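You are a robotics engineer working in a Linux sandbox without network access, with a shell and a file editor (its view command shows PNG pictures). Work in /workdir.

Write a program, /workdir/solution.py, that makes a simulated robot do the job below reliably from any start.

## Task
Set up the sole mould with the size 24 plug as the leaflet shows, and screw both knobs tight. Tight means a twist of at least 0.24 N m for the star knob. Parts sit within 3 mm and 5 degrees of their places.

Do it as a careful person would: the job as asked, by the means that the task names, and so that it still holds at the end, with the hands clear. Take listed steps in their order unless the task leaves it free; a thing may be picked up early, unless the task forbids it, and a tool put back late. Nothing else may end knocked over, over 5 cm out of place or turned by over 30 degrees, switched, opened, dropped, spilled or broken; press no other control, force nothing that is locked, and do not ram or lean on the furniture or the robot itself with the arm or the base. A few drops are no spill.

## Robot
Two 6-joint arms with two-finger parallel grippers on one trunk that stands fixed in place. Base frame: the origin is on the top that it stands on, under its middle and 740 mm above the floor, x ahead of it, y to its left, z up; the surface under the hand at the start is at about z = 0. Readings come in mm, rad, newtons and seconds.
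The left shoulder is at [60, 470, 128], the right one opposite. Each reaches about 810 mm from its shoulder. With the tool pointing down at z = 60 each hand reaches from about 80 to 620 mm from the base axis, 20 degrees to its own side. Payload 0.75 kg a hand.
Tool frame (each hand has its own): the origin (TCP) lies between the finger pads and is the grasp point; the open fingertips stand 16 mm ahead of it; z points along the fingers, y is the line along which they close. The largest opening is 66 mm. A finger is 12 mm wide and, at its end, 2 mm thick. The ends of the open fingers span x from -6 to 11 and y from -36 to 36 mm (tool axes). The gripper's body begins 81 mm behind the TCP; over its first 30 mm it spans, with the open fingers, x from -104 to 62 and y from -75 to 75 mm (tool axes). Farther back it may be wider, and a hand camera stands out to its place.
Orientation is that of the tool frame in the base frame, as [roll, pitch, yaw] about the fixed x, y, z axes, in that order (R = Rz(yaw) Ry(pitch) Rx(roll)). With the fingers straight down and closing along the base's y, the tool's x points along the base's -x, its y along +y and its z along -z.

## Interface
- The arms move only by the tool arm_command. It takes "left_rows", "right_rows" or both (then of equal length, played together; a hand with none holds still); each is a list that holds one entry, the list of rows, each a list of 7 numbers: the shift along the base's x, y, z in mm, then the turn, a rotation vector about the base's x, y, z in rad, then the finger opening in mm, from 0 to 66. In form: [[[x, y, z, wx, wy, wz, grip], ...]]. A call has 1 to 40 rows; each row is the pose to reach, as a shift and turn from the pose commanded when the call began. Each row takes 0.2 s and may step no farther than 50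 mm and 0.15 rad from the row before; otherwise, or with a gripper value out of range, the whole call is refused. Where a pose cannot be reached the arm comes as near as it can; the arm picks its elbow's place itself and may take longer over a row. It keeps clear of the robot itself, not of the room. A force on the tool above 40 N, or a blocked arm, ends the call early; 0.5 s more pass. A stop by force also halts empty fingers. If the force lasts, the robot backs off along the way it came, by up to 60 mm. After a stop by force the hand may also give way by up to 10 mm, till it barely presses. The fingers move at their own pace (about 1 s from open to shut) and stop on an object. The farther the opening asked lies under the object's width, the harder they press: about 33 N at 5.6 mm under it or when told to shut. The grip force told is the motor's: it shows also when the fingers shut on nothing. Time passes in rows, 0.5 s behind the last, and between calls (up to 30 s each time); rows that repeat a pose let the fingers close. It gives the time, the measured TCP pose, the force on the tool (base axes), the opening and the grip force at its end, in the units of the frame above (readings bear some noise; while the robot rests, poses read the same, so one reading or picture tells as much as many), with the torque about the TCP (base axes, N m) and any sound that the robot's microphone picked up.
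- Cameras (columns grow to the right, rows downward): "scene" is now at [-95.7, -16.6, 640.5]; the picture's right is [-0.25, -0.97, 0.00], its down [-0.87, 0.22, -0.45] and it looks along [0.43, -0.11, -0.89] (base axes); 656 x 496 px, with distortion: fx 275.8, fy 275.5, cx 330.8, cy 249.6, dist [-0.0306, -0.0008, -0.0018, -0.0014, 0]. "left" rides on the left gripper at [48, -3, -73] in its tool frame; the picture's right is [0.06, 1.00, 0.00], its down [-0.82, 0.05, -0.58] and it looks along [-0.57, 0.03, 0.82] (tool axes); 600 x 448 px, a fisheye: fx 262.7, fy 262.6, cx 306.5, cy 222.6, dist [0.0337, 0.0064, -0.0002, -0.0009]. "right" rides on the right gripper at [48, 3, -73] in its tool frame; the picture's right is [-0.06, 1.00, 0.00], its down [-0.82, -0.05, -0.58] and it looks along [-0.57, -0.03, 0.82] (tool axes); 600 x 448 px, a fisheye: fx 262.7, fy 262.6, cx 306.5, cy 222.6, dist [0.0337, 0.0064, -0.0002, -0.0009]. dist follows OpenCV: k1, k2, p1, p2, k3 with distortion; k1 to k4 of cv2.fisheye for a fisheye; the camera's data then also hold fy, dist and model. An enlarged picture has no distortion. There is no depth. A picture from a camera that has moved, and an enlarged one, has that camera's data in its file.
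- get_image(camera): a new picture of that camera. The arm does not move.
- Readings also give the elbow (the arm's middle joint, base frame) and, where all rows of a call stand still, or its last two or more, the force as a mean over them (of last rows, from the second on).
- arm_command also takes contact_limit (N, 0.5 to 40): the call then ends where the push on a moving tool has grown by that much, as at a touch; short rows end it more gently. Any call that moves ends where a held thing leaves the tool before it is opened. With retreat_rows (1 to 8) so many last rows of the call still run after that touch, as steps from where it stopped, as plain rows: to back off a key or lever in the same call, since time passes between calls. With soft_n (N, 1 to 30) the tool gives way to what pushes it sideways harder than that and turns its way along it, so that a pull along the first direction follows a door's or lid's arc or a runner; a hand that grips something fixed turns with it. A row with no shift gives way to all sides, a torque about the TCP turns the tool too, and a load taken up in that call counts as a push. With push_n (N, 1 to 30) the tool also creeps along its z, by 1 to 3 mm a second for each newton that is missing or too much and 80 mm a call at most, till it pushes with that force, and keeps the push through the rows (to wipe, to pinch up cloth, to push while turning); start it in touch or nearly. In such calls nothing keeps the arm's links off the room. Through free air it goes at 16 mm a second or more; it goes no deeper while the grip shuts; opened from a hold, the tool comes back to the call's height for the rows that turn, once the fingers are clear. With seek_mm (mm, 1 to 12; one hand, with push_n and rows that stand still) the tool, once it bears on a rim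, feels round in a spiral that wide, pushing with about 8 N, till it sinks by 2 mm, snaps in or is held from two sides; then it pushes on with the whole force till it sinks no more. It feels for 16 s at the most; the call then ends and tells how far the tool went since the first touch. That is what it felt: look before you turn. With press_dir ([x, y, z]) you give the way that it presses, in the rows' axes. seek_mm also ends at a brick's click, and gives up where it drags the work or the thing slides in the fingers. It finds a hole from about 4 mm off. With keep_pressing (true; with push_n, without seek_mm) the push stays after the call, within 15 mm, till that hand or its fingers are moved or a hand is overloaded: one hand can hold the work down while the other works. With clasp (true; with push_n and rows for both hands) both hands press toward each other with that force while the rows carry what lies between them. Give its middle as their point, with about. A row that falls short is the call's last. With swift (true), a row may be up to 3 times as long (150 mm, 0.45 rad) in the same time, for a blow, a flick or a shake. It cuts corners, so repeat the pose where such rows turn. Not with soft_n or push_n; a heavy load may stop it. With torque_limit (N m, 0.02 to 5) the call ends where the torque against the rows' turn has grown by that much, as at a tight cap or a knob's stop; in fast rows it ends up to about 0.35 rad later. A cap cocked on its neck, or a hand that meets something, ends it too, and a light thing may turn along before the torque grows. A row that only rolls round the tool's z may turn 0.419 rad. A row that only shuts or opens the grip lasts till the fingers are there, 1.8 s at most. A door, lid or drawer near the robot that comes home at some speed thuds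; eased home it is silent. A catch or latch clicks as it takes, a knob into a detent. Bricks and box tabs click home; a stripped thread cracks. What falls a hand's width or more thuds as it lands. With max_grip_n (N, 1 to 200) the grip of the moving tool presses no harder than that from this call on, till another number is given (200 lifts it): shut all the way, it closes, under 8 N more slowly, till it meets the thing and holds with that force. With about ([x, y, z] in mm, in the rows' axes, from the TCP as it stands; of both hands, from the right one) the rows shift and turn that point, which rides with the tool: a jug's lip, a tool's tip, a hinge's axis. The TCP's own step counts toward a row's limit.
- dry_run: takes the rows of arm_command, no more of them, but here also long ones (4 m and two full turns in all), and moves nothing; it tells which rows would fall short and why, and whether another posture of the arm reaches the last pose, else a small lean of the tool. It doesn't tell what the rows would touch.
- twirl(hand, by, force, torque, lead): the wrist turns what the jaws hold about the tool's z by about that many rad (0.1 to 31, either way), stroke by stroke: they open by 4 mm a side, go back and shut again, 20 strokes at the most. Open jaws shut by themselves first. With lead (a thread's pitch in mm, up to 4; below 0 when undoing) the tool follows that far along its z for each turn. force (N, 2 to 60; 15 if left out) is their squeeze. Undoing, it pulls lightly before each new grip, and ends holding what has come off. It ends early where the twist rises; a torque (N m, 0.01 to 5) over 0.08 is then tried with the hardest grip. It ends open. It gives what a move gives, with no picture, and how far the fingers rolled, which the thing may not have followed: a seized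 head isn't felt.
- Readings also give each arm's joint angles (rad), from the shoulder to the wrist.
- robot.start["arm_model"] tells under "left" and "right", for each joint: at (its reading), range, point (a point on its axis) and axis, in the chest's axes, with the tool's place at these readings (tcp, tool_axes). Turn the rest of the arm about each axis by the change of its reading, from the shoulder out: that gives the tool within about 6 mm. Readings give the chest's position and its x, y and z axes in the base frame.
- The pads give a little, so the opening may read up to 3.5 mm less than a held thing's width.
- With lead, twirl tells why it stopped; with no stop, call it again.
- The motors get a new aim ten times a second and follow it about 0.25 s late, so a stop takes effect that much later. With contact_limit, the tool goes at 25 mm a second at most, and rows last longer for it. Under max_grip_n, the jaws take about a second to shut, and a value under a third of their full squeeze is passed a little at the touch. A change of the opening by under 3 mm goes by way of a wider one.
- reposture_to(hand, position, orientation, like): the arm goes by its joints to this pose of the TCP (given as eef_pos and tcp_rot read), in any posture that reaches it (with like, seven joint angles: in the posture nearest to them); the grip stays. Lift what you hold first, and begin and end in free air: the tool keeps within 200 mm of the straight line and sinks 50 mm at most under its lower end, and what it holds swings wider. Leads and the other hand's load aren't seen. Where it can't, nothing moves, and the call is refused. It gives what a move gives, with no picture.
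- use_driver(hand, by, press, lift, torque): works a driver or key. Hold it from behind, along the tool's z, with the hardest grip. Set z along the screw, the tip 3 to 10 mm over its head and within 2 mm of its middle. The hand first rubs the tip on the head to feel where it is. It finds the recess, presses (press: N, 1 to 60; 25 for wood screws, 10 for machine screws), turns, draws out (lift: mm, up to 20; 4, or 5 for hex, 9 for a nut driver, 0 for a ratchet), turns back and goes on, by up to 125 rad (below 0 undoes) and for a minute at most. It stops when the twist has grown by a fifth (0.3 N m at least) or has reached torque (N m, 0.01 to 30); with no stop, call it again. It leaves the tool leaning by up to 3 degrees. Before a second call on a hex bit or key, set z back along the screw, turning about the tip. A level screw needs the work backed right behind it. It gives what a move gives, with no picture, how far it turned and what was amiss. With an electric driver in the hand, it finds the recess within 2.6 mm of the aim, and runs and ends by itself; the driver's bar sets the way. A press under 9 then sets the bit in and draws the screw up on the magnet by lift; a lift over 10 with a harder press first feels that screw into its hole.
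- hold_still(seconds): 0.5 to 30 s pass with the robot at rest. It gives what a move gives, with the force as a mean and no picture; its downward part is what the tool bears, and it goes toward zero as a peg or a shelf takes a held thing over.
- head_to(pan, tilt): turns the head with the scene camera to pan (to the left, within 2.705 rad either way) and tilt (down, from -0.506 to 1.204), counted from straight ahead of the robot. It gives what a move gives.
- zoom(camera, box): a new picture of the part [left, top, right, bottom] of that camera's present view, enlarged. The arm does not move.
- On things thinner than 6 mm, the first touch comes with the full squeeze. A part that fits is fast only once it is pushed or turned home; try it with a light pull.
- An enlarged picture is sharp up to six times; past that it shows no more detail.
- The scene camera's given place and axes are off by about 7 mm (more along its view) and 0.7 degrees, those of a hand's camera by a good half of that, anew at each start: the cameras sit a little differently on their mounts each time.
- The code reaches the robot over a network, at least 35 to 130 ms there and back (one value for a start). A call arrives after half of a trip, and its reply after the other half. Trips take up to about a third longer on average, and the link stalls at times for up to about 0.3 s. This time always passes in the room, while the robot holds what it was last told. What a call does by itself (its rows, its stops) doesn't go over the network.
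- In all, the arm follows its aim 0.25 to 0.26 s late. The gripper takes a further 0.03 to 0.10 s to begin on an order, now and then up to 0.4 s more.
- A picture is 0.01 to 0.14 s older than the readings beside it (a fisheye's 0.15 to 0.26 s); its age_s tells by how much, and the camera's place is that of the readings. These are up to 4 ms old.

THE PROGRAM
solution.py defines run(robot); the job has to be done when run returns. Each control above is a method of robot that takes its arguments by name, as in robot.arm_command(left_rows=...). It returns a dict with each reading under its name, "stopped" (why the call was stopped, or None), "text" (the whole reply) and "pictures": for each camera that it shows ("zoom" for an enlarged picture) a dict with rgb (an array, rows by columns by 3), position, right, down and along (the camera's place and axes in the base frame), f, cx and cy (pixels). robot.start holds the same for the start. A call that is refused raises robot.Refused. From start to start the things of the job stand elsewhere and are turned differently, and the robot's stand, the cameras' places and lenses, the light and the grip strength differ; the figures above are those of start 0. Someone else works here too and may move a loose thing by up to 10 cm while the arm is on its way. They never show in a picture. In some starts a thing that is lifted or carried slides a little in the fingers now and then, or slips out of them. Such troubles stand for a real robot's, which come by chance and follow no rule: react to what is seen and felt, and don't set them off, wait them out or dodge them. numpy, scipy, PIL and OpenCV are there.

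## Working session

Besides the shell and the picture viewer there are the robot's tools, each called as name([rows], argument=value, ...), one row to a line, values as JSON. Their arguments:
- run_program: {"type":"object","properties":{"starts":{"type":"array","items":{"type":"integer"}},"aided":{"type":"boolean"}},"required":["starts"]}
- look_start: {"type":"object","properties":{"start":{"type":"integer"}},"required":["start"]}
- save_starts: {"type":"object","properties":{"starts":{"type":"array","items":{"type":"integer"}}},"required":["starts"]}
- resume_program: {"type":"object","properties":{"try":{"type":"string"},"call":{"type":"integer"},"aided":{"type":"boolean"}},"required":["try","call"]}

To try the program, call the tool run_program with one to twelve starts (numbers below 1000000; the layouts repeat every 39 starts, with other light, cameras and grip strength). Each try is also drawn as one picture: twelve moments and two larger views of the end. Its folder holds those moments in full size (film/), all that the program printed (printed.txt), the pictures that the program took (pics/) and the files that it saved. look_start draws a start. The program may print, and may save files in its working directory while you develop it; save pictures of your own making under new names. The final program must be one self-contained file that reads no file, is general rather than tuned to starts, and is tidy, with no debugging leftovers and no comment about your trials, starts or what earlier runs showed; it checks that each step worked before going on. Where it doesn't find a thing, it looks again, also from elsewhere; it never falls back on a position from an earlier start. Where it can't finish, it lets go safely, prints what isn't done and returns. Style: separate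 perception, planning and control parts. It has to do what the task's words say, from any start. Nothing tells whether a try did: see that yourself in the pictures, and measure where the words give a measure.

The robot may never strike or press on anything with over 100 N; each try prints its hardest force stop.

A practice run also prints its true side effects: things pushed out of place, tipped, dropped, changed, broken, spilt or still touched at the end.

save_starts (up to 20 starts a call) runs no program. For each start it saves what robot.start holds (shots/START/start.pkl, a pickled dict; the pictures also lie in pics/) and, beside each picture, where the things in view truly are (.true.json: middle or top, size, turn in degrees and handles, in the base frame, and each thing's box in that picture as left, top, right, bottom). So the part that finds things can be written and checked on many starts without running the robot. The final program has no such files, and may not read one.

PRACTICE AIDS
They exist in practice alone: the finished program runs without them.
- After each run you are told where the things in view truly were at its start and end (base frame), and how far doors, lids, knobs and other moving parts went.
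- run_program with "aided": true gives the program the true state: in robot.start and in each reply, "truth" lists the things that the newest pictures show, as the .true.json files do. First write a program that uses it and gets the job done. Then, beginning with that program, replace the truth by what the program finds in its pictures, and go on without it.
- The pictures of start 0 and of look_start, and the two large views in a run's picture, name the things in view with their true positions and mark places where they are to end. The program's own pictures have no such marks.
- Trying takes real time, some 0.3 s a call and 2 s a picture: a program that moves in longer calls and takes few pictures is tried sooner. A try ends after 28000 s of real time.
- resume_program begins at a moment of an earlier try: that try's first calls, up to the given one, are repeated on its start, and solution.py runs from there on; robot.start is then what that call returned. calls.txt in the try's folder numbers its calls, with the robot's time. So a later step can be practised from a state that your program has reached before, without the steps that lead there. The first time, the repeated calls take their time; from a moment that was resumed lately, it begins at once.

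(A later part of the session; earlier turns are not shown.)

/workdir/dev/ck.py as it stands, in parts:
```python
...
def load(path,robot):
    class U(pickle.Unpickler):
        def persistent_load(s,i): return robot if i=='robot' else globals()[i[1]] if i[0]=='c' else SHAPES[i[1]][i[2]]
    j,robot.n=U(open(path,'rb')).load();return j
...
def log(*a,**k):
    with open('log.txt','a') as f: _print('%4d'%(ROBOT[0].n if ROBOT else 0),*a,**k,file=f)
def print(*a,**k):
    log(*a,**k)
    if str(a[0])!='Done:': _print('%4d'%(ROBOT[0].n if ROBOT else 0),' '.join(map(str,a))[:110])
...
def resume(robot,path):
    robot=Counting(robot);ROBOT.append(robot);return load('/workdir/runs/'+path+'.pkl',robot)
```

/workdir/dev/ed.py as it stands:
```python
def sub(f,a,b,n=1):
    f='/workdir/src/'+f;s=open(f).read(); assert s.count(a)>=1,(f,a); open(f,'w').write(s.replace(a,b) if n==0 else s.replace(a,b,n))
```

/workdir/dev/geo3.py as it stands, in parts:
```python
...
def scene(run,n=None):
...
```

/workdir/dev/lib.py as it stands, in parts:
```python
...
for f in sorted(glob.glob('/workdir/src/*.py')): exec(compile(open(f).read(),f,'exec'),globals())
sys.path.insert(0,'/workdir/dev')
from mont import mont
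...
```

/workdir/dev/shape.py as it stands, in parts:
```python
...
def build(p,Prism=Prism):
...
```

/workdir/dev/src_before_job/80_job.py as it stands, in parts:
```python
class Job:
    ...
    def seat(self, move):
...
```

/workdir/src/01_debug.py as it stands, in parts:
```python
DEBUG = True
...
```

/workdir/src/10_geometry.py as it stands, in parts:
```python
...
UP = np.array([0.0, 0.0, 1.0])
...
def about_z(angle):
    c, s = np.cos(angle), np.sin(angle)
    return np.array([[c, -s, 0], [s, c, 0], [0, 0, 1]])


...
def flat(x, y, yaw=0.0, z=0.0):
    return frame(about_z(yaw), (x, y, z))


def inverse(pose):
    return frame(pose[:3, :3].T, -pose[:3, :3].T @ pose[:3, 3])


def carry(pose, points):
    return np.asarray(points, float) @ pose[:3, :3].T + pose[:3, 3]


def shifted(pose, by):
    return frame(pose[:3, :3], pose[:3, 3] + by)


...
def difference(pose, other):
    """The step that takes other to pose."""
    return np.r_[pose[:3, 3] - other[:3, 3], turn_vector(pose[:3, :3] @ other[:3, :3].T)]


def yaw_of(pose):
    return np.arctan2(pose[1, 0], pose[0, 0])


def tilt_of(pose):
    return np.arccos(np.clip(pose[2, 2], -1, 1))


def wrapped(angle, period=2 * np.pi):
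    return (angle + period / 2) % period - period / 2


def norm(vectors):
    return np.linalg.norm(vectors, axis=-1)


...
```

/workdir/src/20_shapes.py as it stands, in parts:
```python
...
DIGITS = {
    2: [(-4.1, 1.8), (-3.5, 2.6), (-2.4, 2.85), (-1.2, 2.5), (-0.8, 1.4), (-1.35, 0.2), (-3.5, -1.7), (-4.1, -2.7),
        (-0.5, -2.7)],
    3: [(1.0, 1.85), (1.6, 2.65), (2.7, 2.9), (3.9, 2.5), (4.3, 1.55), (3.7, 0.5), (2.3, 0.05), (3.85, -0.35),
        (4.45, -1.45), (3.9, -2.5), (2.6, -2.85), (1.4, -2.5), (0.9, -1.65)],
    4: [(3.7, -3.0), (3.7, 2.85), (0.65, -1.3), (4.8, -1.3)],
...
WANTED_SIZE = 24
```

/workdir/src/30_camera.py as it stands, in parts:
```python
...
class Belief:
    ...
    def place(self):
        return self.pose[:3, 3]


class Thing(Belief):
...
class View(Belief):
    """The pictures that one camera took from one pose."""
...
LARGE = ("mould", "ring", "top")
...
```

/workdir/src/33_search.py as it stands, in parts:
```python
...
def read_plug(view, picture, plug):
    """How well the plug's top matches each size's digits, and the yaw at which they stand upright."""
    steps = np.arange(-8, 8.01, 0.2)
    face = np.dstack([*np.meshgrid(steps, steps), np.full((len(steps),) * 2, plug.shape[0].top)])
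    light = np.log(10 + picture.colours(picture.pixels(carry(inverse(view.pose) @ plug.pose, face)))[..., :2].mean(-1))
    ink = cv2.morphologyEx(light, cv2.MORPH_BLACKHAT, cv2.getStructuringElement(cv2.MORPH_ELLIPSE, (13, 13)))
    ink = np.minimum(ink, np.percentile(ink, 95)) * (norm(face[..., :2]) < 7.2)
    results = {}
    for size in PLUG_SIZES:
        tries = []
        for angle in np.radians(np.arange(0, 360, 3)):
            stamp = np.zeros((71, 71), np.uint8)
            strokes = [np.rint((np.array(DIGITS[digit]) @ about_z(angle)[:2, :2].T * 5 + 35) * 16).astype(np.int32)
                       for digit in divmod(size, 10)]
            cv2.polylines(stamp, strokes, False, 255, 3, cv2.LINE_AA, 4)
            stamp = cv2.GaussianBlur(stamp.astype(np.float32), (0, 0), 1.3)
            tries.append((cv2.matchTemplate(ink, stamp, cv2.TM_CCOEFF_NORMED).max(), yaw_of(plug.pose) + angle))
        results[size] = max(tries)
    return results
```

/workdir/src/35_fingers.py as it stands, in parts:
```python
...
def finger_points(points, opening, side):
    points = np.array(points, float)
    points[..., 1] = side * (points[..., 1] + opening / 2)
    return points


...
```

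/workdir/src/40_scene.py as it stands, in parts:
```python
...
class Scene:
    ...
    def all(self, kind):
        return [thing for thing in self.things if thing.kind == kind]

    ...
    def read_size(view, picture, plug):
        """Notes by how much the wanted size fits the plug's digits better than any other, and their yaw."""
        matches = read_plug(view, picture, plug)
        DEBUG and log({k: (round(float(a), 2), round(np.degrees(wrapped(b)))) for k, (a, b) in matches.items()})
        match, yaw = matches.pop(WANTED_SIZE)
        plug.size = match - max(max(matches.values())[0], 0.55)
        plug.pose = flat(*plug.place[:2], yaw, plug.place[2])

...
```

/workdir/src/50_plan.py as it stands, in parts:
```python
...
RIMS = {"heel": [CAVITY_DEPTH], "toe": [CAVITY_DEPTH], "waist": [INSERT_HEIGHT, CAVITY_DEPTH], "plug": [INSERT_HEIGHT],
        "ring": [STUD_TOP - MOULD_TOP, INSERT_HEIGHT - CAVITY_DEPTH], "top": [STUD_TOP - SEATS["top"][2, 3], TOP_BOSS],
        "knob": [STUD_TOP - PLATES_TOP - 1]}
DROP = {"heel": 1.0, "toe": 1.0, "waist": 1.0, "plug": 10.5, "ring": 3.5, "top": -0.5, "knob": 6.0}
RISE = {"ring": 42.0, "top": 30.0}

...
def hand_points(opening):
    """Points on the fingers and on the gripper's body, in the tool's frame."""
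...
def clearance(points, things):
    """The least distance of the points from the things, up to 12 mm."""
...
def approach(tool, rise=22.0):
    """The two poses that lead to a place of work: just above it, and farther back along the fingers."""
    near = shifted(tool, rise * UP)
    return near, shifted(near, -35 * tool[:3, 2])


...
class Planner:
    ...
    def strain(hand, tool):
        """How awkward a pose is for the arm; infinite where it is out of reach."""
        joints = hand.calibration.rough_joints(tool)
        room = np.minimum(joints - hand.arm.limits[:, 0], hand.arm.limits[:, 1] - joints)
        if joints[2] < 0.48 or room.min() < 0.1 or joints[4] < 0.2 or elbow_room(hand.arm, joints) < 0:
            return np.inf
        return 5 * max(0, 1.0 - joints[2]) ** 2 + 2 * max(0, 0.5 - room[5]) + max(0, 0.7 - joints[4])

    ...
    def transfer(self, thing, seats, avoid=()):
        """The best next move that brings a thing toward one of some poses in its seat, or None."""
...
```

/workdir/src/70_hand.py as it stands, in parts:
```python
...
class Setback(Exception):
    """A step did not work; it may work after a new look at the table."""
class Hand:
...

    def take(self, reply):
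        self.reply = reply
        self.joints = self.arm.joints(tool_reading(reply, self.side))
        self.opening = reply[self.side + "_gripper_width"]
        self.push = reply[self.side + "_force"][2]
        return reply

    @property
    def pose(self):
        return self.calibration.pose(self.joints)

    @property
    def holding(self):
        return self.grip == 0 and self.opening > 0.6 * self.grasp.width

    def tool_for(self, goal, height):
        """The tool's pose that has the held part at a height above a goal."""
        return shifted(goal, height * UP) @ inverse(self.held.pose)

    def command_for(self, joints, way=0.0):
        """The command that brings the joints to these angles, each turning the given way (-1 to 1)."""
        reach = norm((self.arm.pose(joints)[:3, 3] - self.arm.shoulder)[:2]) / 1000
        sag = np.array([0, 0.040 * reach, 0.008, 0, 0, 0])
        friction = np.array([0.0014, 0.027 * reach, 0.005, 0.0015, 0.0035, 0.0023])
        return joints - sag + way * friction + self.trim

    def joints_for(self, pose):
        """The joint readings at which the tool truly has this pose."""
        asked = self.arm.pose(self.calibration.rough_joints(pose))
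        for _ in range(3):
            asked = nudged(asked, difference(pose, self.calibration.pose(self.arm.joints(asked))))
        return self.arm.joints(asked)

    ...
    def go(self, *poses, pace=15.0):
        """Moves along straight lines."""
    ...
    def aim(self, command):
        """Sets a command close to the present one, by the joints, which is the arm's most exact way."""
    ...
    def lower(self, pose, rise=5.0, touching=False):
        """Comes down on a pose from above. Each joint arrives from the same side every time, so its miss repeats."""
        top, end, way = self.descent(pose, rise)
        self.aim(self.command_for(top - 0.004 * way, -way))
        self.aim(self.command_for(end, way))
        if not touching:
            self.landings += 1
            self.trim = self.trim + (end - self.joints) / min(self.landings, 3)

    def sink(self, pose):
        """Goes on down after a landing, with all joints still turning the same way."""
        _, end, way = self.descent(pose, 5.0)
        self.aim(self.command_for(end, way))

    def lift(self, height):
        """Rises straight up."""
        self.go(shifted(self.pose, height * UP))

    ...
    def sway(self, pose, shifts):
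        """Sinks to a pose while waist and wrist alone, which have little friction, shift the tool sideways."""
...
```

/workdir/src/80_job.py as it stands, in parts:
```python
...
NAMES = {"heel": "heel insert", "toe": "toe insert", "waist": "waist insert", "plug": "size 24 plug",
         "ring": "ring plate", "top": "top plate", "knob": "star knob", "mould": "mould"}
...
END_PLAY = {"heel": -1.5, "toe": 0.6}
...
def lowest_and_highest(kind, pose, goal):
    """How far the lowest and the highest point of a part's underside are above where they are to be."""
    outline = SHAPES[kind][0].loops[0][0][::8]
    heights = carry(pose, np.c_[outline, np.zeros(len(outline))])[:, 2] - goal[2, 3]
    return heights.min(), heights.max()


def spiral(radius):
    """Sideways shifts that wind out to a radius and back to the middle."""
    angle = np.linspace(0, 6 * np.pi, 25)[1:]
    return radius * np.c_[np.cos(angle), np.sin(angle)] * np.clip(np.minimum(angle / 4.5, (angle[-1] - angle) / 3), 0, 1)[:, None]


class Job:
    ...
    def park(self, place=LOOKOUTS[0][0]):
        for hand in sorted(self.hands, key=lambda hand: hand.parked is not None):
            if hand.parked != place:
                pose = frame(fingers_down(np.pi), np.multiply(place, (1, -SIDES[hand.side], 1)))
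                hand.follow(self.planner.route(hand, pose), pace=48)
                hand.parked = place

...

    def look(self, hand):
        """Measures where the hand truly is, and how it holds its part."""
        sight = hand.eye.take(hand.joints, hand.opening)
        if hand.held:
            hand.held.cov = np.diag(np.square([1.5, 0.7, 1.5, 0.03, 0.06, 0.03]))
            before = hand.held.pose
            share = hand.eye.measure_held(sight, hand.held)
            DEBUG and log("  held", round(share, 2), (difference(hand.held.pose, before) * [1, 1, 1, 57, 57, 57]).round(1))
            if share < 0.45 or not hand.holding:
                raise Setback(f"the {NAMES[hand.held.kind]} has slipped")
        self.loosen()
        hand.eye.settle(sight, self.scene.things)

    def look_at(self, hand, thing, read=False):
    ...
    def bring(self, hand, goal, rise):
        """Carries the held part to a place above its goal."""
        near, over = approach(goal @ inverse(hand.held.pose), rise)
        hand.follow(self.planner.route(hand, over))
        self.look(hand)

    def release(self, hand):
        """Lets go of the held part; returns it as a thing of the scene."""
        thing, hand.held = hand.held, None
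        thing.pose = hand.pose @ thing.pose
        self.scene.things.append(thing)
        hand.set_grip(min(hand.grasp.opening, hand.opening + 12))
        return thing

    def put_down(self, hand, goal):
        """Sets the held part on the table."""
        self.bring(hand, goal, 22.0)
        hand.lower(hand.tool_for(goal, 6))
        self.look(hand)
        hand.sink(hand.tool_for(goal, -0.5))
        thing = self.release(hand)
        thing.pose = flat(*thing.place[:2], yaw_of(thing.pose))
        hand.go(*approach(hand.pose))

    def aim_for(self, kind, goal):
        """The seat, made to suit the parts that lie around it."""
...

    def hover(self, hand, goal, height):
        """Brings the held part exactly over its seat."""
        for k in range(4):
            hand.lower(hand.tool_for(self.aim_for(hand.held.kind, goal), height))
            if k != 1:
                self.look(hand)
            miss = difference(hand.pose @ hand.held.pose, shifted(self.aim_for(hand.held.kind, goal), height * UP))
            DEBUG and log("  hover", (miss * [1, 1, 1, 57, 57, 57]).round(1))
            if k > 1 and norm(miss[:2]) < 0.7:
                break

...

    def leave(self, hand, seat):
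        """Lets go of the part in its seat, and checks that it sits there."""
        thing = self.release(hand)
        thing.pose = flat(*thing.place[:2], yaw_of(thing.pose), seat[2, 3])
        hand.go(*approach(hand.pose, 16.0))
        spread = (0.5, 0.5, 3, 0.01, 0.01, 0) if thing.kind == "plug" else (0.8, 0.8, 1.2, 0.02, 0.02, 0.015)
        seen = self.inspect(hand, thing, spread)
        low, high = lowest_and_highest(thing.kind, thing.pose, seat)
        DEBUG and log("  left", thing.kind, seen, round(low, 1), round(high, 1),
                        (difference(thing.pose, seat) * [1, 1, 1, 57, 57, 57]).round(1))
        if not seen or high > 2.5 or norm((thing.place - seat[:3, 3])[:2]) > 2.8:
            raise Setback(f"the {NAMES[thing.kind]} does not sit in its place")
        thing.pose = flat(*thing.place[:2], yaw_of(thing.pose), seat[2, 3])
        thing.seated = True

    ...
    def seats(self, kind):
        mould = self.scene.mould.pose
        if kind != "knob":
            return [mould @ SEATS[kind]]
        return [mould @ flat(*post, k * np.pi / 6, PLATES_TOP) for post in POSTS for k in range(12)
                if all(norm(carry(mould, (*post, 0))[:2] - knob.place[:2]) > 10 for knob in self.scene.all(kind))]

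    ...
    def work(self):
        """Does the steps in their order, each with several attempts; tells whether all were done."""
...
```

View /tmp/m.png

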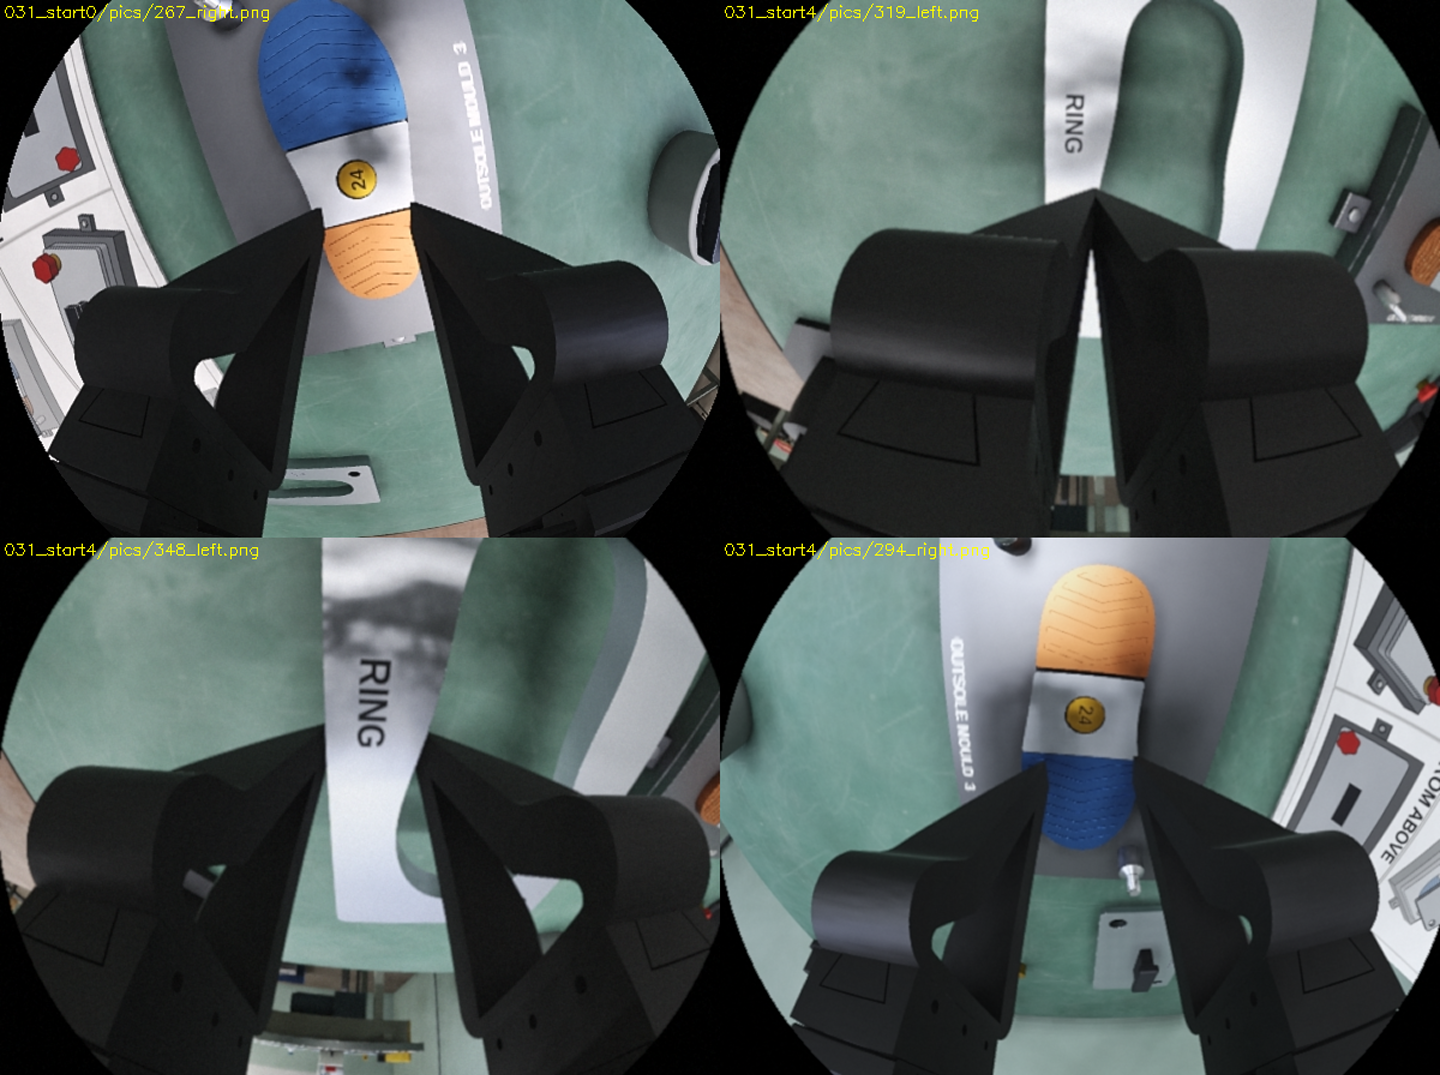

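```bash
cd /workdir; python3 - <<'EOF'
import sys;sys.path.insert(0,'/workdir/dev')
from ed import sub
sub('70_hand.py','''        sag = np.array([0, 0.040 * reach, 0.008, 0, 0, 0])
        friction = np.array([0.0014, 0.027 * reach, 0.005, 0.0015, 0.0035, 0.0023])
''','''        sag = np.array([0, 0.040 * reach, 0.008, 0, 0, 0])
        friction = np.array([0.0014, 0.027 * reach, 0.005, 0.0015, 0.0035, 0.0023])
        if self.laden:
            sag = sag + (0, 0.024 * reach, 0.010, 0, 0, 0)
            friction = friction + (0.001, 0.015 * reach, 0.006, 0.002, 0.003, 0.003)
''')
sub('70_hand.py','''    def tool_for(''','''    @property
    def laden(self):
        return self.held is not None and self.held.kind in LARGE

    def tool_for(''')
sub('70_hand.py',"self.aim(self.command_for(top - 0.004 * way, -way))","self.aim(self.command_for(top - (0.008 if self.laden else 0.004) * way, -way))")
sub('33_search.py','''and the yaw at which they stand upright."""''','''and by how much these are turned on it."""''')
sub('33_search.py','''        tries = []
        for angle in np.radians(np.arange(0, 360, 3)):
            stamp = np.zeros((71, 71), np.uint8)
            strokes = [np.rint((np.array(DIGITS[digit]) @ about_z(angle)[:2, :2].T * 5 + 35) * 16).astype(np.int32)
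                       for digit in divmod(size, 10)]
            cv2.polylines(stamp, strokes, False, 255, 3, cv2.LINE_AA, 4)
            stamp = cv2.GaussianBlur(stamp.astype(np.float32), (0, 0), 1.3)
            tries.append((cv2.matchTemplate(ink, stamp, cv2.TM_CCOEFF_NORMED).max(), yaw_of(plug.pose) + angle))
        results[size] = max(tries)
    return results
''','''        rough = max((match(size, angle), angle) for angle in np.radians(np.arange(0, 360, 4)))[1]
        angles = np.radians(np.arange(-7, 8))
        matches = [match(size, rough + angle) for angle in angles]
        curve = np.polyfit(angles, matches, 2)
        results[size] = max(matches), rough + np.clip(-curve[1] / (2 * min(curve[0], -1e-6)), -0.07, 0.07)
    return results
''')
sub('33_search.py','''    results = {}
''','''
    def match(size, angle):
        stamp = np.zeros((71, 71), np.uint8)
        strokes = [np.rint((np.array(DIGITS[digit]) @ about_z(angle)[:2, :2].T * 5 + 35) * 16).astype(np.int32)
                   for digit in divmod(size, 10)]
        cv2.polylines(stamp, strokes, False, 255, 3, cv2.LINE_AA, 4)
        stamp = cv2.GaussianBlur(stamp.astype(np.float32), (0, 0), 1.3)
        return cv2.matchTemplate(ink, stamp, cv2.TM_CCOEFF_NORMED).max()

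    results = {}
''')
sub('40_scene.py','''and their yaw."""''','''and turns its pose to them."""''')
sub('40_scene.py','''        match, yaw = matches.pop(WANTED_SIZE)''','''        match, angle = matches.pop(WANTED_SIZE)''')
sub('40_scene.py','''        plug.pose = flat(*plug.place[:2], yaw, plug.place[2])''','''        if plug.size > -0.05:
            plug.pose = plug.pose @ flat(0, 0, angle)''')
sub('40_scene.py','round(np.degrees(wrapped(b)))','round(np.degrees(wrapped(b)), 1)')

s=open('/workdir/src/80_job.py').read()
a=s.index('    def hover(');b=s.index('    def leave(')
s=s[:a]+'''    def hover(self, hand, seat, height):
        """Brings the held part exactly over its seat."""
        for k in range(5):
            hand.lower(hand.tool_for(self.aim_for(hand.held.kind, seat), height))
            if k != 1:
                self.look(hand)
            miss = difference(hand.pose @ hand.held.pose, shifted(self.aim_for(hand.held.kind, seat), height * UP))
            DEBUG and log("  hover", (miss * [1, 1, 1, 57, 57, 57]).round(1), (hand.trim * 1000).round())
            if k > 1 and norm(miss[:2]) < (1.2 if hand.laden else 0.7) and abs(miss[2]) < (3 if hand.laden else 1.5):
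                break

    def release_height(self, hand):
        """The height above its seat down to which the part can be led before the fingertips touch."""
        kind = hand.held.kind
        tips = np.concatenate([finger_points([(-2.3, 1, 16), (7.4, 1, 16)], hand.opening, side) for side in (-1, 1)])
        spare = carry(inverse(hand.held.pose), tips)[:, 2].min()
        return max(DROP[kind], RIMS[kind][-1] + 1.2 - spare)

    def is_past(self, hand, goal, rim):
        self.look(hand)
        low, high = lowest_and_highest(hand.held.kind, hand.pose @ hand.held.pose, goal)
        DEBUG and log("  rim %.1f low %.1f high %.1f" % (rim, low, high),
                      (difference(hand.pose @ hand.held.pose, goal) * [1, 1, 1, 57, 57, 57]).round(1), hand.push)
        return high < rim - 1

    def passes(self, hand, goal, rim):
        """Sinks a small part lightly past a rim, feeling around if it catches there."""
        height = max(rim - 3.2, self.release_height(hand))
        tool = hand.tool_for(goal, height)
        if rim == RIMS[hand.held.kind][0]:
            hand.lower(tool, rim + 5 - height, touching=True)
        else:
            hand.sink(tool)
        if self.is_past(hand, goal, rim):
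            return True
        hand.sway(tool, spiral(1.5))
        return self.is_past(hand, goal, rim)

    def insert_small(self, hand, seat):
        """Leads an insert, the plug or a knob down into its seat; tells whether it went in."""
        kind = hand.held.kind
        self.hover(hand, seat, RIMS[kind][0] + 3.5)
        goal = self.aim_for(kind, seat)
        if not all(self.passes(hand, goal, rim) for rim in RIMS[kind]):
            return False
        hand.sink(hand.tool_for(goal, self.release_height(hand)))
        if kind in END_PLAY:
            hand.go(hand.tool_for(seat @ flat(2.0 * np.sign(END_PLAY[kind]), 0), self.release_height(hand)))
        return True

    def insert_plate(self, hand, seat):
        """Leads a plate down over the studs; once on them it only goes down, for it would jam if it were lifted."""
        studs, rim = RIMS[hand.held.kind]
        self.hover(hand, seat, studs + 16)
        hand.descend(seat, studs - 6, free=studs + 3)
        if not self.is_past(hand, seat, studs):
            return False
        hand.descend(seat, self.release_height(hand))
        for _ in range(2):
            if self.is_past(hand, seat, rim + 0.5):
                break
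            hand.sway(hand.tool_for(seat, self.release_height(hand)), spiral(2.0))
        return True

    def insert(self, hand, seat):
        """Brings the held part to its seat and into it, with a new start from above if it catches."""
        kind = hand.held.kind
        clear = RIMS[kind][0] + (24 if hand.laden else 10)
        self.bring(hand, shifted(seat, DROP[kind] * UP), RISE.get(kind, 22.0))
        hand.go(hand.tool_for(seat, clear))
        for _ in range(5):
            self.look(hand, read=kind == "plug")
            if (self.planner.strain(hand, hand.tool_for(seat, 0)) == np.inf
                    or tilt_of(hand.grasp.tool @ hand.held.pose) > 0.35):
                break
            if self.insert_plate(hand, seat) if hand.laden else self.insert_small(hand, seat):
                DEBUG and log("  down", (difference(hand.pose @ hand.held.pose, seat) * [1, 1, 1, 57, 57, 57]).round(1), hand.push)
                return
            hand.lift(clear - lowest_and_highest(kind, hand.pose @ hand.held.pose, seat)[0])
        raise Setback(f"the {NAMES[kind]} does not go in")

'''+s[b:]
open('/workdir/src/80_job.py','w').write(s)
sub('80_job.py','''    def look(self, hand):
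        """Measures where the hand truly is, and how it holds its part."""
        sight = hand.eye.take(hand.joints, hand.opening)
''','''    def look(self, hand, read=False):
        """Measures where the hand truly is and how it holds its part; with read, also how a plug's digits stand."""
        focus = (carry(hand.pose @ hand.held.pose, 15 * UP), 20) if read else None
        sight = hand.eye.take(hand.joints, hand.opening, focus)
''')
sub('80_job.py','''has slipped")
''','''has slipped")
            if read:
                self.scene.read_size(View([], hand.eye.mount), sight.pictures[-1], hand.held)
''')
sub('80_job.py','high > 2.5 or','high > (5 if thing.kind == "plug" else 2.5) or')
sub('80_job.py','''        hand.lower(hand.tool_for(goal, 6))
        self.look(hand)
        hand.sink(hand.tool_for(goal, -0.5))
''','''        hand.lower(hand.tool_for(goal, 20 if hand.laden else 8))
        self.look(hand)
        hand.descend(goal, -0.5, free=3)
''')
sub('80_job.py','''        thing, hand.held = hand.held, None
''','''        hand.trim = hand.trim * (not hand.laden)
        thing, hand.held = hand.held, None
''')
sub('70_hand.py','''    def lift(''','''    def descend(self, goal, height, free=np.inf):
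        """Sinks the held part in short steps to a height above a goal, making up for what it lags or leads by.

        Above the height free it touches nothing, so there each joint's miss goes into the trim.
        """
        at = (self.pose @ self.held.pose)[2, 3] - goal[2, 3]
        lag = 0.0
        for step in np.r_[np.linspace(at, height, 2 + int(abs(at - height) / 6))[1:], height, height]:
            if step == height and at < height + 0.8:
                break
            self.sink(self.tool_for(goal, step - lag))
            at = (self.pose @ self.held.pose)[2, 3] - goal[2, 3]
            DEBUG and log("    descend %.1f" % step, (difference(self.pose @ self.held.pose, goal) * [1, 1, 1, 57, 57, 57]).round(1), self.push)
            if min(step, at) > free:
                self.trim = self.trim + (self.joints_for(self.tool_for(goal, step)) - self.joints) / 3
            else:
                lag = np.clip(lag + (at - step) / 2, -3, 3)

    def lift(''')
sub('50_plan.py','RISE = {"ring": 42.0, "top": 30.0}','RISE = {"ring": 48.0, "top": 40.0}')
EOF
cat > dev/rs.py <<'EOF'
def run(robot):
    j=resume(robot,RESUME);j.work();j.park()
EOF
cat > dev/rs.sh <<'EOF'
#!/bin/bash
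# rs.sh 031_start1/ck4
cd /workdir; echo "RESUME='$1'" > /tmp/r.py; dev/build.sh dev/ck.py /tmp/r.py dev/rs.py; grep -h "CHECKPOINT $(basename $1) " runs/$(dirname $1)/*.txt | head -1
EOF
chmod +x dev/rs.sh
cat > dev/off.py <<'EOF'
from lib import *
exec(open('/workdir/src/90_main.py').read());exec(open('/workdir/dev/ck.py').read());log=print=_print
cv2.setNumThreads(1)
class R:
    Refused=KeyError
    def dry_run(s,**k): return {'text':'every row'}
def offline(path): return load('/workdir/runs/'+path+'.pkl',R())
EOF
cat > /tmp/a.py <<'EOF'
import sys;sys.path.insert(0,'/workdir/dev')
exec(open('/workdir/dev/off.py').read())
j=offline('031_start0/ck2');h=j.hands[0];print(h.joints)
t=Thing('toe',flat(82,228,np.radians(75)));j.scene.things.append(t)
m=j.planner.transfer(t,j.seats('toe'));print(m.hand.side,m.cost,m.grasp.tilt)
for T in approach(t.pose@m.grasp.entry): print(T[:3,3],h.joints_for(T),[(o.kind,round(clearance(carry(T,hand_points(66)),[o]),1)) for o in j.scene.things+j.scene.body if clearance(carry(T,hand_points(66)),[o])<12])
EOF
cd dev; python3 /tmp/a.py; cd ..; awk '$1>=88 && $1<=120' runs/031_start0/printed.txt | cut -c1-250; awk '$1>=503 && $1<=513' runs/031_start4/printed.txt | cut -c1-300; dev/rs.sh 031_start1/ck4
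```

```text
[1.18 0.63 1.13 0.13 1.04 2.74]
left 2.036495312035093 0.3
[ 82.23 228.85  46.47] [ 1.57  0.04  2.22 -0.09  1.18 -0.21] []
[ 79.55 218.86  79.9 ] [ 1.58 -0.    2.13 -0.09  1.3  -0.21] [('pole', np.float64(11.8))]
  89   settle 1 [ 0.3 -0.4 -0.2  0.2  0.   0.1] mould 0.79/306 heel 0.98/45 top 0.92/91 knob 0.92/62 knob 0.95/52 plug 0.93/29
  98   ROUTE tight -17.590698719024658
 100   settle 1 [ 0.7 -0.2  0.8 -0.1 -0.1  0. ] toe 0.99/87 waist 0.94/82
 102   settle 1 [ 0.2  0.2 -0.2  0.1 -0.   0.1] toe 0.99/109 waist 0.93/56
 106   at [ 0.7  0.7 -1.2  0.2 -0.1 -0.2]
 107   gripped 61.0 61.5 32.8
 109   held 0.99 [ 0.1 -0.1 -0.  -0.4  0.3 -0.1]
 109   settle 1 [-0.1  0.1  0.   0.  -0.  -0. ] waist 0.94/102
 118   ROUTE tight -20.23992347717285
 503   held 0.96 [ 0.6 -0.2 -0.6 -0.1 -0.5  0.2]
 503   settle 1 [-0.1 -0.1 -0.   0.   0.  -0. ] plug 0.95/37 plug 0.97/33
 512   ROUTE tight -31.821321487426758
 247 CHECKPOINT ck4 247 301.4 real 375
```

resume_program(try="031_start1", call=247, aided=true)

```text
start 1: the program ran to its end; ended at 804 s after 370 calls; force stops 0; side effects: none; picture: runs/034_start1/film.png
truly, at the start (base frame, mm): heel insert middle [265.0, -113.0, 8.0], turned 106.0 degrees; waist insert middle [169.0, -33.0, 8.0], turned 169.0 degrees; toe insert middle [320.0, 354.0, 8.0], turned -79.0 degrees; size plug middle [187.0, -180.0, 8.0], turned -91.0 degrees; ring plate middle [311.0, 166.0, 7.0], turned -8.0 degrees; top plate middle [444.0, -366.0, 22.0], turned -102.0 degrees; star knob middle [487.0, -82.0, 14.0], turned 133.0 degrees; star knob middle [239.0, -258.0, 14.0], turned 121.0 degrees; mould leaflet middle [634.0, -70.0, 133.0], turned -90.0 degrees; size plug middle [255.0, -380.0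, 8.0], turned -90.0 degrees; size plug middle [310.0, -410.0, 8.0], turned -90.0 degrees
truly, at the end (base frame, mm): ring plate middle [365.0, -70.0, 33.0], turned -90.0 degrees; top plate middle [365.0, -69.0, 59.0], turned -90.0 degrees; star knob middle [328.0, 16.0, 62.0], turned 10.0 degrees; star knob middle [402.0, -156.0, 62.0], turned 71.0 degrees; size plug middle [310.0, -410.0, 8.0], turned -90.0 degrees; size plug middle [255.0, -380.0, 8.0], turned -90.0 degrees; sealed wax tin middle [645.0, -470.0, 30.0], turned -78.0 degrees
 313 Setback: the right arm was stopped: stopped in row 8 (right hand): the held thing left the tool; the commanded
 513 Setback: the left arm was stopped: stopped in row 7 (left hand): the held thing left the tool; the commanded p
```

```bash
cd /workdir; grep -v -E "^ *[0-9]+ +(plug|tin|knob|\{|top|ring|settle|inspect knob)" runs/034_start1/log.txt | cut -c1-170
```

```text
 253 MOVE ring left 0.48 -0.3 True [307. 163.   0.] [361. -73.]
 261   at [-0.7 -0.4 -0.3  0.3  0.2 -0.3]
 262   gripped 26.3 25.5 32.8
 264   held 0.89 [-0.  -0.6 -0.4  0.  -0.1 -0.2]
 267   held 0.9 [ 0.3  0.   0.1  0.   0.2 -0.1]
 269   held 0.9 [-0.  -0.1  0.   0.   0.1 -0. ]
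 272   held 0.9 [ 0.  -0.  -0.   0.   0.1 -0.1]
 272   hover [ 0.7  1.2 -1.3  0.3 -0.1  0.4] [-2. -1. -3.  3.  4. -7.]
 274   hover [-0.1 -0.1 -0.   0.1  0.3  0. ] [-2. -3.  1.  1.  0. -8.]
 277   held 0.9 [ 0.1  0.   0.1  0.   0.  -0. ]
 277   hover [-0.5  0.4 -4.2  0.4  0.2 -0.3] [-1. -4. -0.  0.  1. -6.]
 280   held 0.89 [-0.3  0.1  0.1 -0.5 -0.   0.1]
 280   hover [-0.1  0.8 -6.   0.4 -0.4  0.1] [-2. -6. -2.  1.  2. -6.]
 283   held 0.9 [ 0.3 -0.1 -0.   0.4  0.1 -0.1]
 283   hover [ 0.1  0.5  0.6  0.2  0.5 -0.1] [-1. -5. -2. -0.  2. -4.]
 284     descend 45.2 [ 0.8 -0.1 44.8 -0.1  0.2  0. ] -4.2
 285     descend 39.5 [ 0.8  0.6 39.6 -0.1  0.1  0.2] -4.5
 286     descend 33.9 [ 0.8 -0.3 36.7 -0.3  0.1  0.1] -2.8
 287     descend 28.2 [-0.   0.2 28.4 -0.2  0.1  0.2] -3.2
 288   held 0.91 [ 0.1  0.  -0.   0.   0.1 -0.1]
 288   rim 34.2 low 27.3 high 28.2 [-2.7 -1.1 27.7 -0.1  0.2 -0.2] -3.2
 289     descend 22.3 [-2.7 -1.1 24.3  0.1  0.2 -0.4] -3.3
 290     descend 16.8 [-0.6 -1.2 19.4 -0.1 -0.  -0.1] -2.6
 291     descend 11.4 [-0.  -1.5 17.4 -0.2 -0.4 -0.9] 8.0
 292     descend 5.9 [-0.  -1.1  6.4  0.  -0.3 -0.7] -0.8
 293   held 0.86 [ 1.1  0.4 -1.1 -1.3  1.3 -0.7]
 293   rim 8.4 low 2.8 high 9.9 [ 0.1  0.1  6.4  1.3 -1.3  0.3] -0.8
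 295   held 0.86 [ 0.5 -0.   0.4  0.4  0.2 -0.5]
 295   rim 8.4 low 3.4 high 6.4 [-0.5  0.4  4.9  0.5  0.6 -0.1] -2.4
 295   down [-0.5  0.4  4.9  0.5  0.6 -0.1] -2.4
 298   inspect ring 0.99 [ 0.7 -0.2  0.2 -0.  -0.1  0.1]
 298   left ring True 0.1 0.3 [ 0.2  0.2  0.2 -0.  -0.1 -0.1]
 298 Done: ring plate
 298 CHECKPOINT ck5 298 357.1 real 63
 303 MOVE top right 0.0 0 True [ 440. -371.    0.] [361. -73.]
 311   at [-0.4  0.5 -0.   0.1  0.  -0. ]
 312   gripped 21.7 21.0 33.3
 313 Setback: the right arm was stopped: stopped in row 8 (right hand): the held thing left the tool; the commanded pose is now the measured one
 326 MOVE top right 0.0 0 True [ 441. -368.    0.] [361. -73.]
 334   at [ 0.5  0.2  0.3  0.   0.  -0.2]
 335   gripped 21.7 21.0 32.9
 337   held 0.99 [ 0.3 -0.  -0.   0.1 -0.1  0.1]
 340   held 0.99 [ 0.2 -0.   0.1  0.1 -0.1  0. ]
 342   held 0.99 [ 0.1  0.  -0.   0.1 -0.   0. ]
 345   held 1.0 [ 0.2 -0.  -0.  -0.  -0.  -0. ]
 345   hover [ 0.6  0.8 -1.5 -0.1 -0.3 -0.2] [-1. -2.  2.  0.  3. -6.]
 347   hover [ 0.3 -0.2  0.1 -0.1  0.2  0.2] [-1. -4.  5. -0.  0. -3.]
 350   held 0.99 [ 0.3  0.  -0.1 -0.  -0.1 -0. ]
 350   hover [-0.2 -0.4  0.2  0.3 -0.1  0.3] [-1. -2.  2. -0.  3. -2.]
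 351     descend 33.5 [-0.2  0.1 33.8  0.1  0.  -0.1] -2.7
 352     descend 28.0 [-0.4  0.1 27.9  0.1  0.  -0.1] -3.7
 353     descend 22.4 [ 0.1  0.4 22.   0.2  0.  -0.2] -3.5
 354     descend 16.9 [-0.2  0.5 17.1  0.1  0.  -0.2] -2.3
 355   held 1.0 [-0.5 -0.1  0.1 -0.   0.1  0. ]
 355   rim 22.9 low 15.6 high 16.5 [-2.1  1.4 16.  -0.   0.4 -0.1] -2.3
 356     descend 10.5 [-1.6  1.  10.4  0.   0.1 -0. ] -3.0
 357     descend 5.0 [-1.5  0.5  5.2 -0.   0.1 -0.1] -3.3
 358     descend -0.5 [-0.3  0.3  0.8 -0.   0.1 -0. ] 2.7
 359     descend -0.5 [-0.3  0.3  0.7 -0.   0.1 -0. ] 7.5
 360     descend -0.5 [-0.2  0.3  0.7 -0.   0.1 -0. ] 7.9
 361   held 0.96 [ 0.3 -0.  -0.1 -0.1 -0.4 -0.1]
 361   rim 3.1 low -0.2 high 1.4 [ 0.1 -0.3  0.6  0.3  0.2  0.1] 7.9
 361   down [ 0.1 -0.3  0.6  0.3  0.2  0.1] 7.9
 364   inspect top 0.78 [ 0.1  0.7  0.4  0.2  0.3 -0. ]
 364   left top True -0.3 1.1 [0.1 0.4 0.4 0.2 0.3 0.1]
 364 Done: top plate
 364 CHECKPOINT ck6 364 425.2 real 136
 369 MOVE knob right 0.0 0 True [ 236. -260.   -0.] [ 398. -159.]
 377   at [-0.5  0.8  1.  -0.1  0.  -0.1]
 378   gripped 34.3 34.5 33.1
 380   held 0.87 [-0.6 -0.1  0.1 -0.1 -0.6 -0. ]
 383   held 0.87 [ 0.   0.1  0.  -0.3  0.  -0.1]
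 385   held 0.9 [ 0.1 -0.  -0.1  0.2  0.1  0. ]
 388   held 0.92 [-0.   0.   0.  -0.   0.  -0.1]
 388   hover [-0.2 -0.4  0.8 -0.1  0.1 -0. ] [2. 1. 3. 1. 0. 1.]
 390   hover [ 0.1  0.1  0.5  0.3  0.  -0. ] [ 2.  3.  2. -1.  2.  2.]
 393   held 0.93 [-0.1 -0.   0.1 -0.  -0.2  0.1]
 393   hover [-0.1 -0.8 -1.3 -0.3 -0.1  0. ] [3. 3. 0. 0. 3. 3.]
 396   held 0.92 [ 0.   0.  -0.  -0.1  0.1 -0.2]
 396   hover [-0.1 -0.   0.3  0.1  0.   0.2] [ 3.  3.  0. -0.  2.  3.]
 399   held 0.95 [ 0.1  0.1 -0.1 -0.1  0.   0. ]
 399   rim 11.8 low 8.1 high 8.3 [ 0.4 -0.6  8.2 -0.3 -0.1 -0.4] 4.6
 400   down [ 0.4 -0.6  8.1 -0.3 -0.1 -0.4] 11.3
 408   stroke from 7.3 turned 4.94 True [0.05] 34.3 5.5
 415   stroke from 6.6 turned 5.25 True [0.07] 34.3 8.1
 422   stroke from 5.6 turned 5.24 True [-0.01] 34.3 -0.3
 429   stroke from 4.7 turned 5.24 True [0.05] 34.3 7.0
 436   stroke from 3.6 turned 5.24 True [0.03] 34.3 6.8
 443   stroke from 2.6 turned 5.24 True [0.01] 34.3 0.0
 450   stroke from 1.5 turned 5.25 True [0.03] 34.3 1.1
 457   roll stopped: stopped in row 10 (right hand): the torque grew by the amount asked; the commanded pose is now the measured one
 463   stroke from 0.5 turned 1.21 False [-0.2   0.2   0.29  0.36  0.42  0.49  0.46] 34.3 -3.0
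 465   tight at 0.12230951922449407
 466 Done: star knob
 466 CHECKPOINT ck7 466 581.7 real 287
 471 MOVE knob right 1.87 0.15 False [483. -85.  -0.] [230.   0.]
 480   at [-0.2  0.5  1.5 -0.   0.2  0.1]
 481   gripped 34.3 34.5 33.1
 483   held 0.83 [-1.7 -0.2 -1.8  0.4 -8.2 -0.2]
 488   held 0.99 [ 1.4 -0.1  2.  -0.2  8.4  0. ]
 491   held 0.96 [ 0.2  0.2 -0.2 -0.4  0.1 -0.2]
 492     descend 4.6 [-0.3  0.5  4.8 -0.  -0.1  0. ] 1.3
 493     descend -0.5 [-0.3  0.7  1.1 -0.  -0.1 -0.1] 9.2
 494     descend -0.5 [-0.2  0.9  1.1  0.1 -0.1 -0.1] 12.0
 495     descend -0.5 [-0.2  1.1  1.1  0.2 -0.1 -0.1] 11.5
 503 MOVE knob left 0.03 0 True [230.   1.   0.] [324.  13.]
 511   at [-0.7 -0.  -0.6  0.1  0.1  0. ]
 512   gripped 34.3 34.5 33.4
 513 Setback: the left arm was stopped: stopped in row 7 (left hand): the held thing left the tool; the commanded pose is now the measured one
 524 MOVE knob left 0.02 0 True [224.   2.  -0.] [324.  13.]
 532   at [ 0.   0.  -0.2  0.   0.   0.1]
 533   gripped 34.3 34.5 32.8
 535   held 0.89 [-0.2 -0.1 -0.8 -0.5  0.2 -0.2]
 538   held 0.87 [-0.3  0.2  0.3 -0.2 -0.7 -0.1]
 540   held 0.89 [ 0.1  0.  -0.1 -0.1  0.1 -0.2]
 543   held 0.88 [ 0.1 -0.  -0.1  0.1  0.2  0.1]
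 543   hover [ 0.6  0.7 -0.1  0.4  0.2 -0. ] [ 3.  1.  0. -1.  3.  5.]
 545   hover [-0.5 -0.5  0.4  0.2 -0.  -0.1] [ 2.  0.  3.  0. -0.  5.]
 548   held 0.87 [-0.   0.  -0.  -0.1 -0.  -0. ]
 548   hover [ 0.4 -0.3  0.6 -0.1 -0.2  0.4] [2. 1. 2. 0. 1. 2.]
 551   held 0.88 [ 0.  -0.  -0.   0.1  0.   0.1]
 551   rim 11.8 low 9.7 high 9.7 [ 0.1 -0.   9.7 -0.  -0.  -0.2] 7.1
 552   down [ 0.1 -0.   9.7 -0.  -0.  -0.1] 12.4
 560   stroke from 8.2 turned 4.94 True [0.06] 34.3 2.2
 567   stroke from 7.0 turned 5.26 True [0.08] 34.3 4.3
 574   stroke from 5.9 turned 5.25 True [0.05] 34.3 3.1
 581   stroke from 4.9 turned 5.22 True [0.07] 34.3 3.8
 588   stroke from 3.9 turned 5.27 True [0.09] 34.3 6.0
 595   stroke from 2.8 turned 5.23 True [0.08] 34.3 3.1
 602   roll stopped: stopped in row 34 (left hand): the torque grew by the amount asked; the commanded pose is now the measured one
 611   stroke from 1.8 turned 4.71 False [-0.18  0.14  0.24  0.29  0.37  0.42  0.45  0.42  0.56  0.57] 34.3 2.4
 613   tight at 0.3875106134966586
 614 Done: star knob
 614 CHECKPOINT ck8 614 798.2 real 461
```

```bash
cd /workdir; awk '($1>=264 && $1<=298)||($1>=337 && $1<=364)||$1==483||$1==488' runs/034_start1/log.txt | grep settle | cut -c1-190; grep -E "get_image|zoom" runs/034_start1/calls.txt | awk '$1>247{print $1}' | tr '\n' ' ' | cut -c1-300; echo; ls runs/034_start1/pics | grep png | tr '\n' ' ' | cut -c1-900; head -3 runs/034_start1/calls.txt
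```

```text
 264   settle 1 [ 0.2 -0.   0.1  0.   0.   0.1] mould 0.98/152
 267   settle 1 [ 0.5  0.8 -0.9  0.1  0.1  0.4] mould 0.98/95 heel 0.98/22 toe 0.99/20 waist 0.99/32
 269   settle 1 [ 0.3  0.5 -1.   0.1  0.  -0. ] mould 0.82/69 heel 0.97/33 toe 0.99/26 waist 0.98/61 top 0.61/22 plug 0.82/16
 272   settle 1 [ 1.9  0.9  2.1 -0.2 -0.2  0.4] mould 0.96/44 heel 0.98/34 toe 0.98/25 waist 0.97/63 top 0.82/31 plug 0.87/16 plug 0.84/16
 277   settle 1 [ 1.   0.3  0.1  0.1 -0.1  0.2] mould 0.96/38 heel 0.96/37 toe 0.96/27 waist 0.97/68 top 0.76/30 plug 0.88/18 plug 0.79/18
 280   settle 1 [ 0.9  0.4 -0.4  0.  -0.   0.2] mould 0.96/37 heel 0.96/37 toe 0.99/26 waist 0.97/69 top 0.83/39 plug 0.83/20 plug 0.85/20
 283   settle 1 [ 0.7  0.4  0.3  0.1 -0.1  0.4] mould 0.98/42 heel 0.97/35 toe 0.99/25 waist 0.98/64 top 0.72/24 plug 0.88/16
 288   settle 1 [-1.5 -0.6 -0.5  0.1  0.1 -0.2] mould 0.85/31 heel 0.89/59 toe 0.94/30 waist 0.96/89 top 0.81/46 plug 0.92/28 plug 0.82/30
 293   settle 1 [-1.2 -0.4 -1.   0.   0.2 -0.2] mould 0.92/27 heel 0.98/34 waist 0.95/69 top 0.81/68 knob 0.95/45 plug 0.85/28 plug 0.78/39
 295   settle 1 [-0.8 -0.3 -1.1  0.   0.1 -0.1] mould 0.91/27 heel 0.99/27 waist 0.95/64 top 0.79/65 knob 0.95/52 plug 0.87/28 plug 0.82/39
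 298   settle 1 [-0.3 -0.3 -0.5  0.   0.1 -0.1] mould 0.79/114 heel 0.94/67 toe 0.86/58 waist 0.95/99 top 0.78/83 knob 0.95/65 plug 0.95/28 plug 0.84/31
 337   settle 1 [-0.   0.1 -0.4  0.1  0.  -0. ] knob 0.95/60 knob 0.90/55 plug 0.86/32 tin 0.88/37
 340   settle 1 [-0.1 -0.  -0.3 -0.   0.1  0. ] knob 0.96/39
 342   settle 1 [ 0.1 -0.2  0.  -0.  -0.  -0. ] knob 0.93/72
 345   settle 1 [ 1.3 -0.7  0.8 -0.  -0.3 -0.1] knob 0.91/74
 350   settle 1 [ 0.9 -0.5  0.7 -0.  -0.2 -0.1] knob 0.93/75
 355   settle 1 [-0.6  0.2 -0.6 -0.   0.2  0. ] knob 0.95/72
 361   settle 1 [-0.2 -0.  -0.5 -0.1  0.2  0.1] mould 0.85/73 knob 0.95/85
 364   settle 1 [-0.2  0.1 -0.3 -0.   0.1  0. ] mould 0.92/96 knob 0.93/66
 483   settle 1 [-0.3  0.1 -0.  -0.   0.  -0. ] mould 0.91/45 ring 0.43/47 top 0.88/40 knob 0.72/17
 488   settle 1 [ 0.5 -0.1  0.3 -0.   0.  -0. ] mould 0.96/163 ring 0.99/69 top 1.00/38
253 256 258 264 267 269 272 277 280 283 288 293 295 298 303 306 308 320 321 322 323 324 325 326 329 331 337 340 342 345 350 355 361 364 369 372 374 380 383 385 388 393 396 399 404 411 418 425 432 439 446 453 465 471 475 477 483 488 491 503 506 508 520 521 522 523 524 527 529 535 538 540 543 548 551 

282_right.png 288_scene.png 291_left.png 293_left.png 299_left.png 303_left.png 305_left.png 308_left.png 313_left.png 316_left.png 319_left.png 324_left.png 330_left.png 332_left.png 335_left.png 341_scene.png 344_right.png 346_right.png 359_scene.png 360_zoom.png 361_zoom.png 362_zoom.png 363_zoom.png 364_zoom.png 365_zoom.png 368_right.png 370_right.png 376_right.png 380_right.png 382_right.png 385_right.png 390_right.png 395_right.png 401_right.png 404_right.png 410_scene.png 413_right.png 415_right.png 421_right.png 424_right.png 426_right.png 429_right.png 435_right.png 438_right.png 441_right.png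 446_right.png 454_right.png 461_right.png 469_right.png 476_right.png 484_right.png 491_right.png 499_right.png 511_right.png 517_scene.png 521_right.png 523_right.png 529_right.png 534_right.png 537_right.png 550_scene.png 553_left.png 555_left.png 567_scene.png 568_zoom.png 569_zoom.png
1 0.2 s dry_run
2 2.4 s arm_command
3 2.5 s dry_run
```

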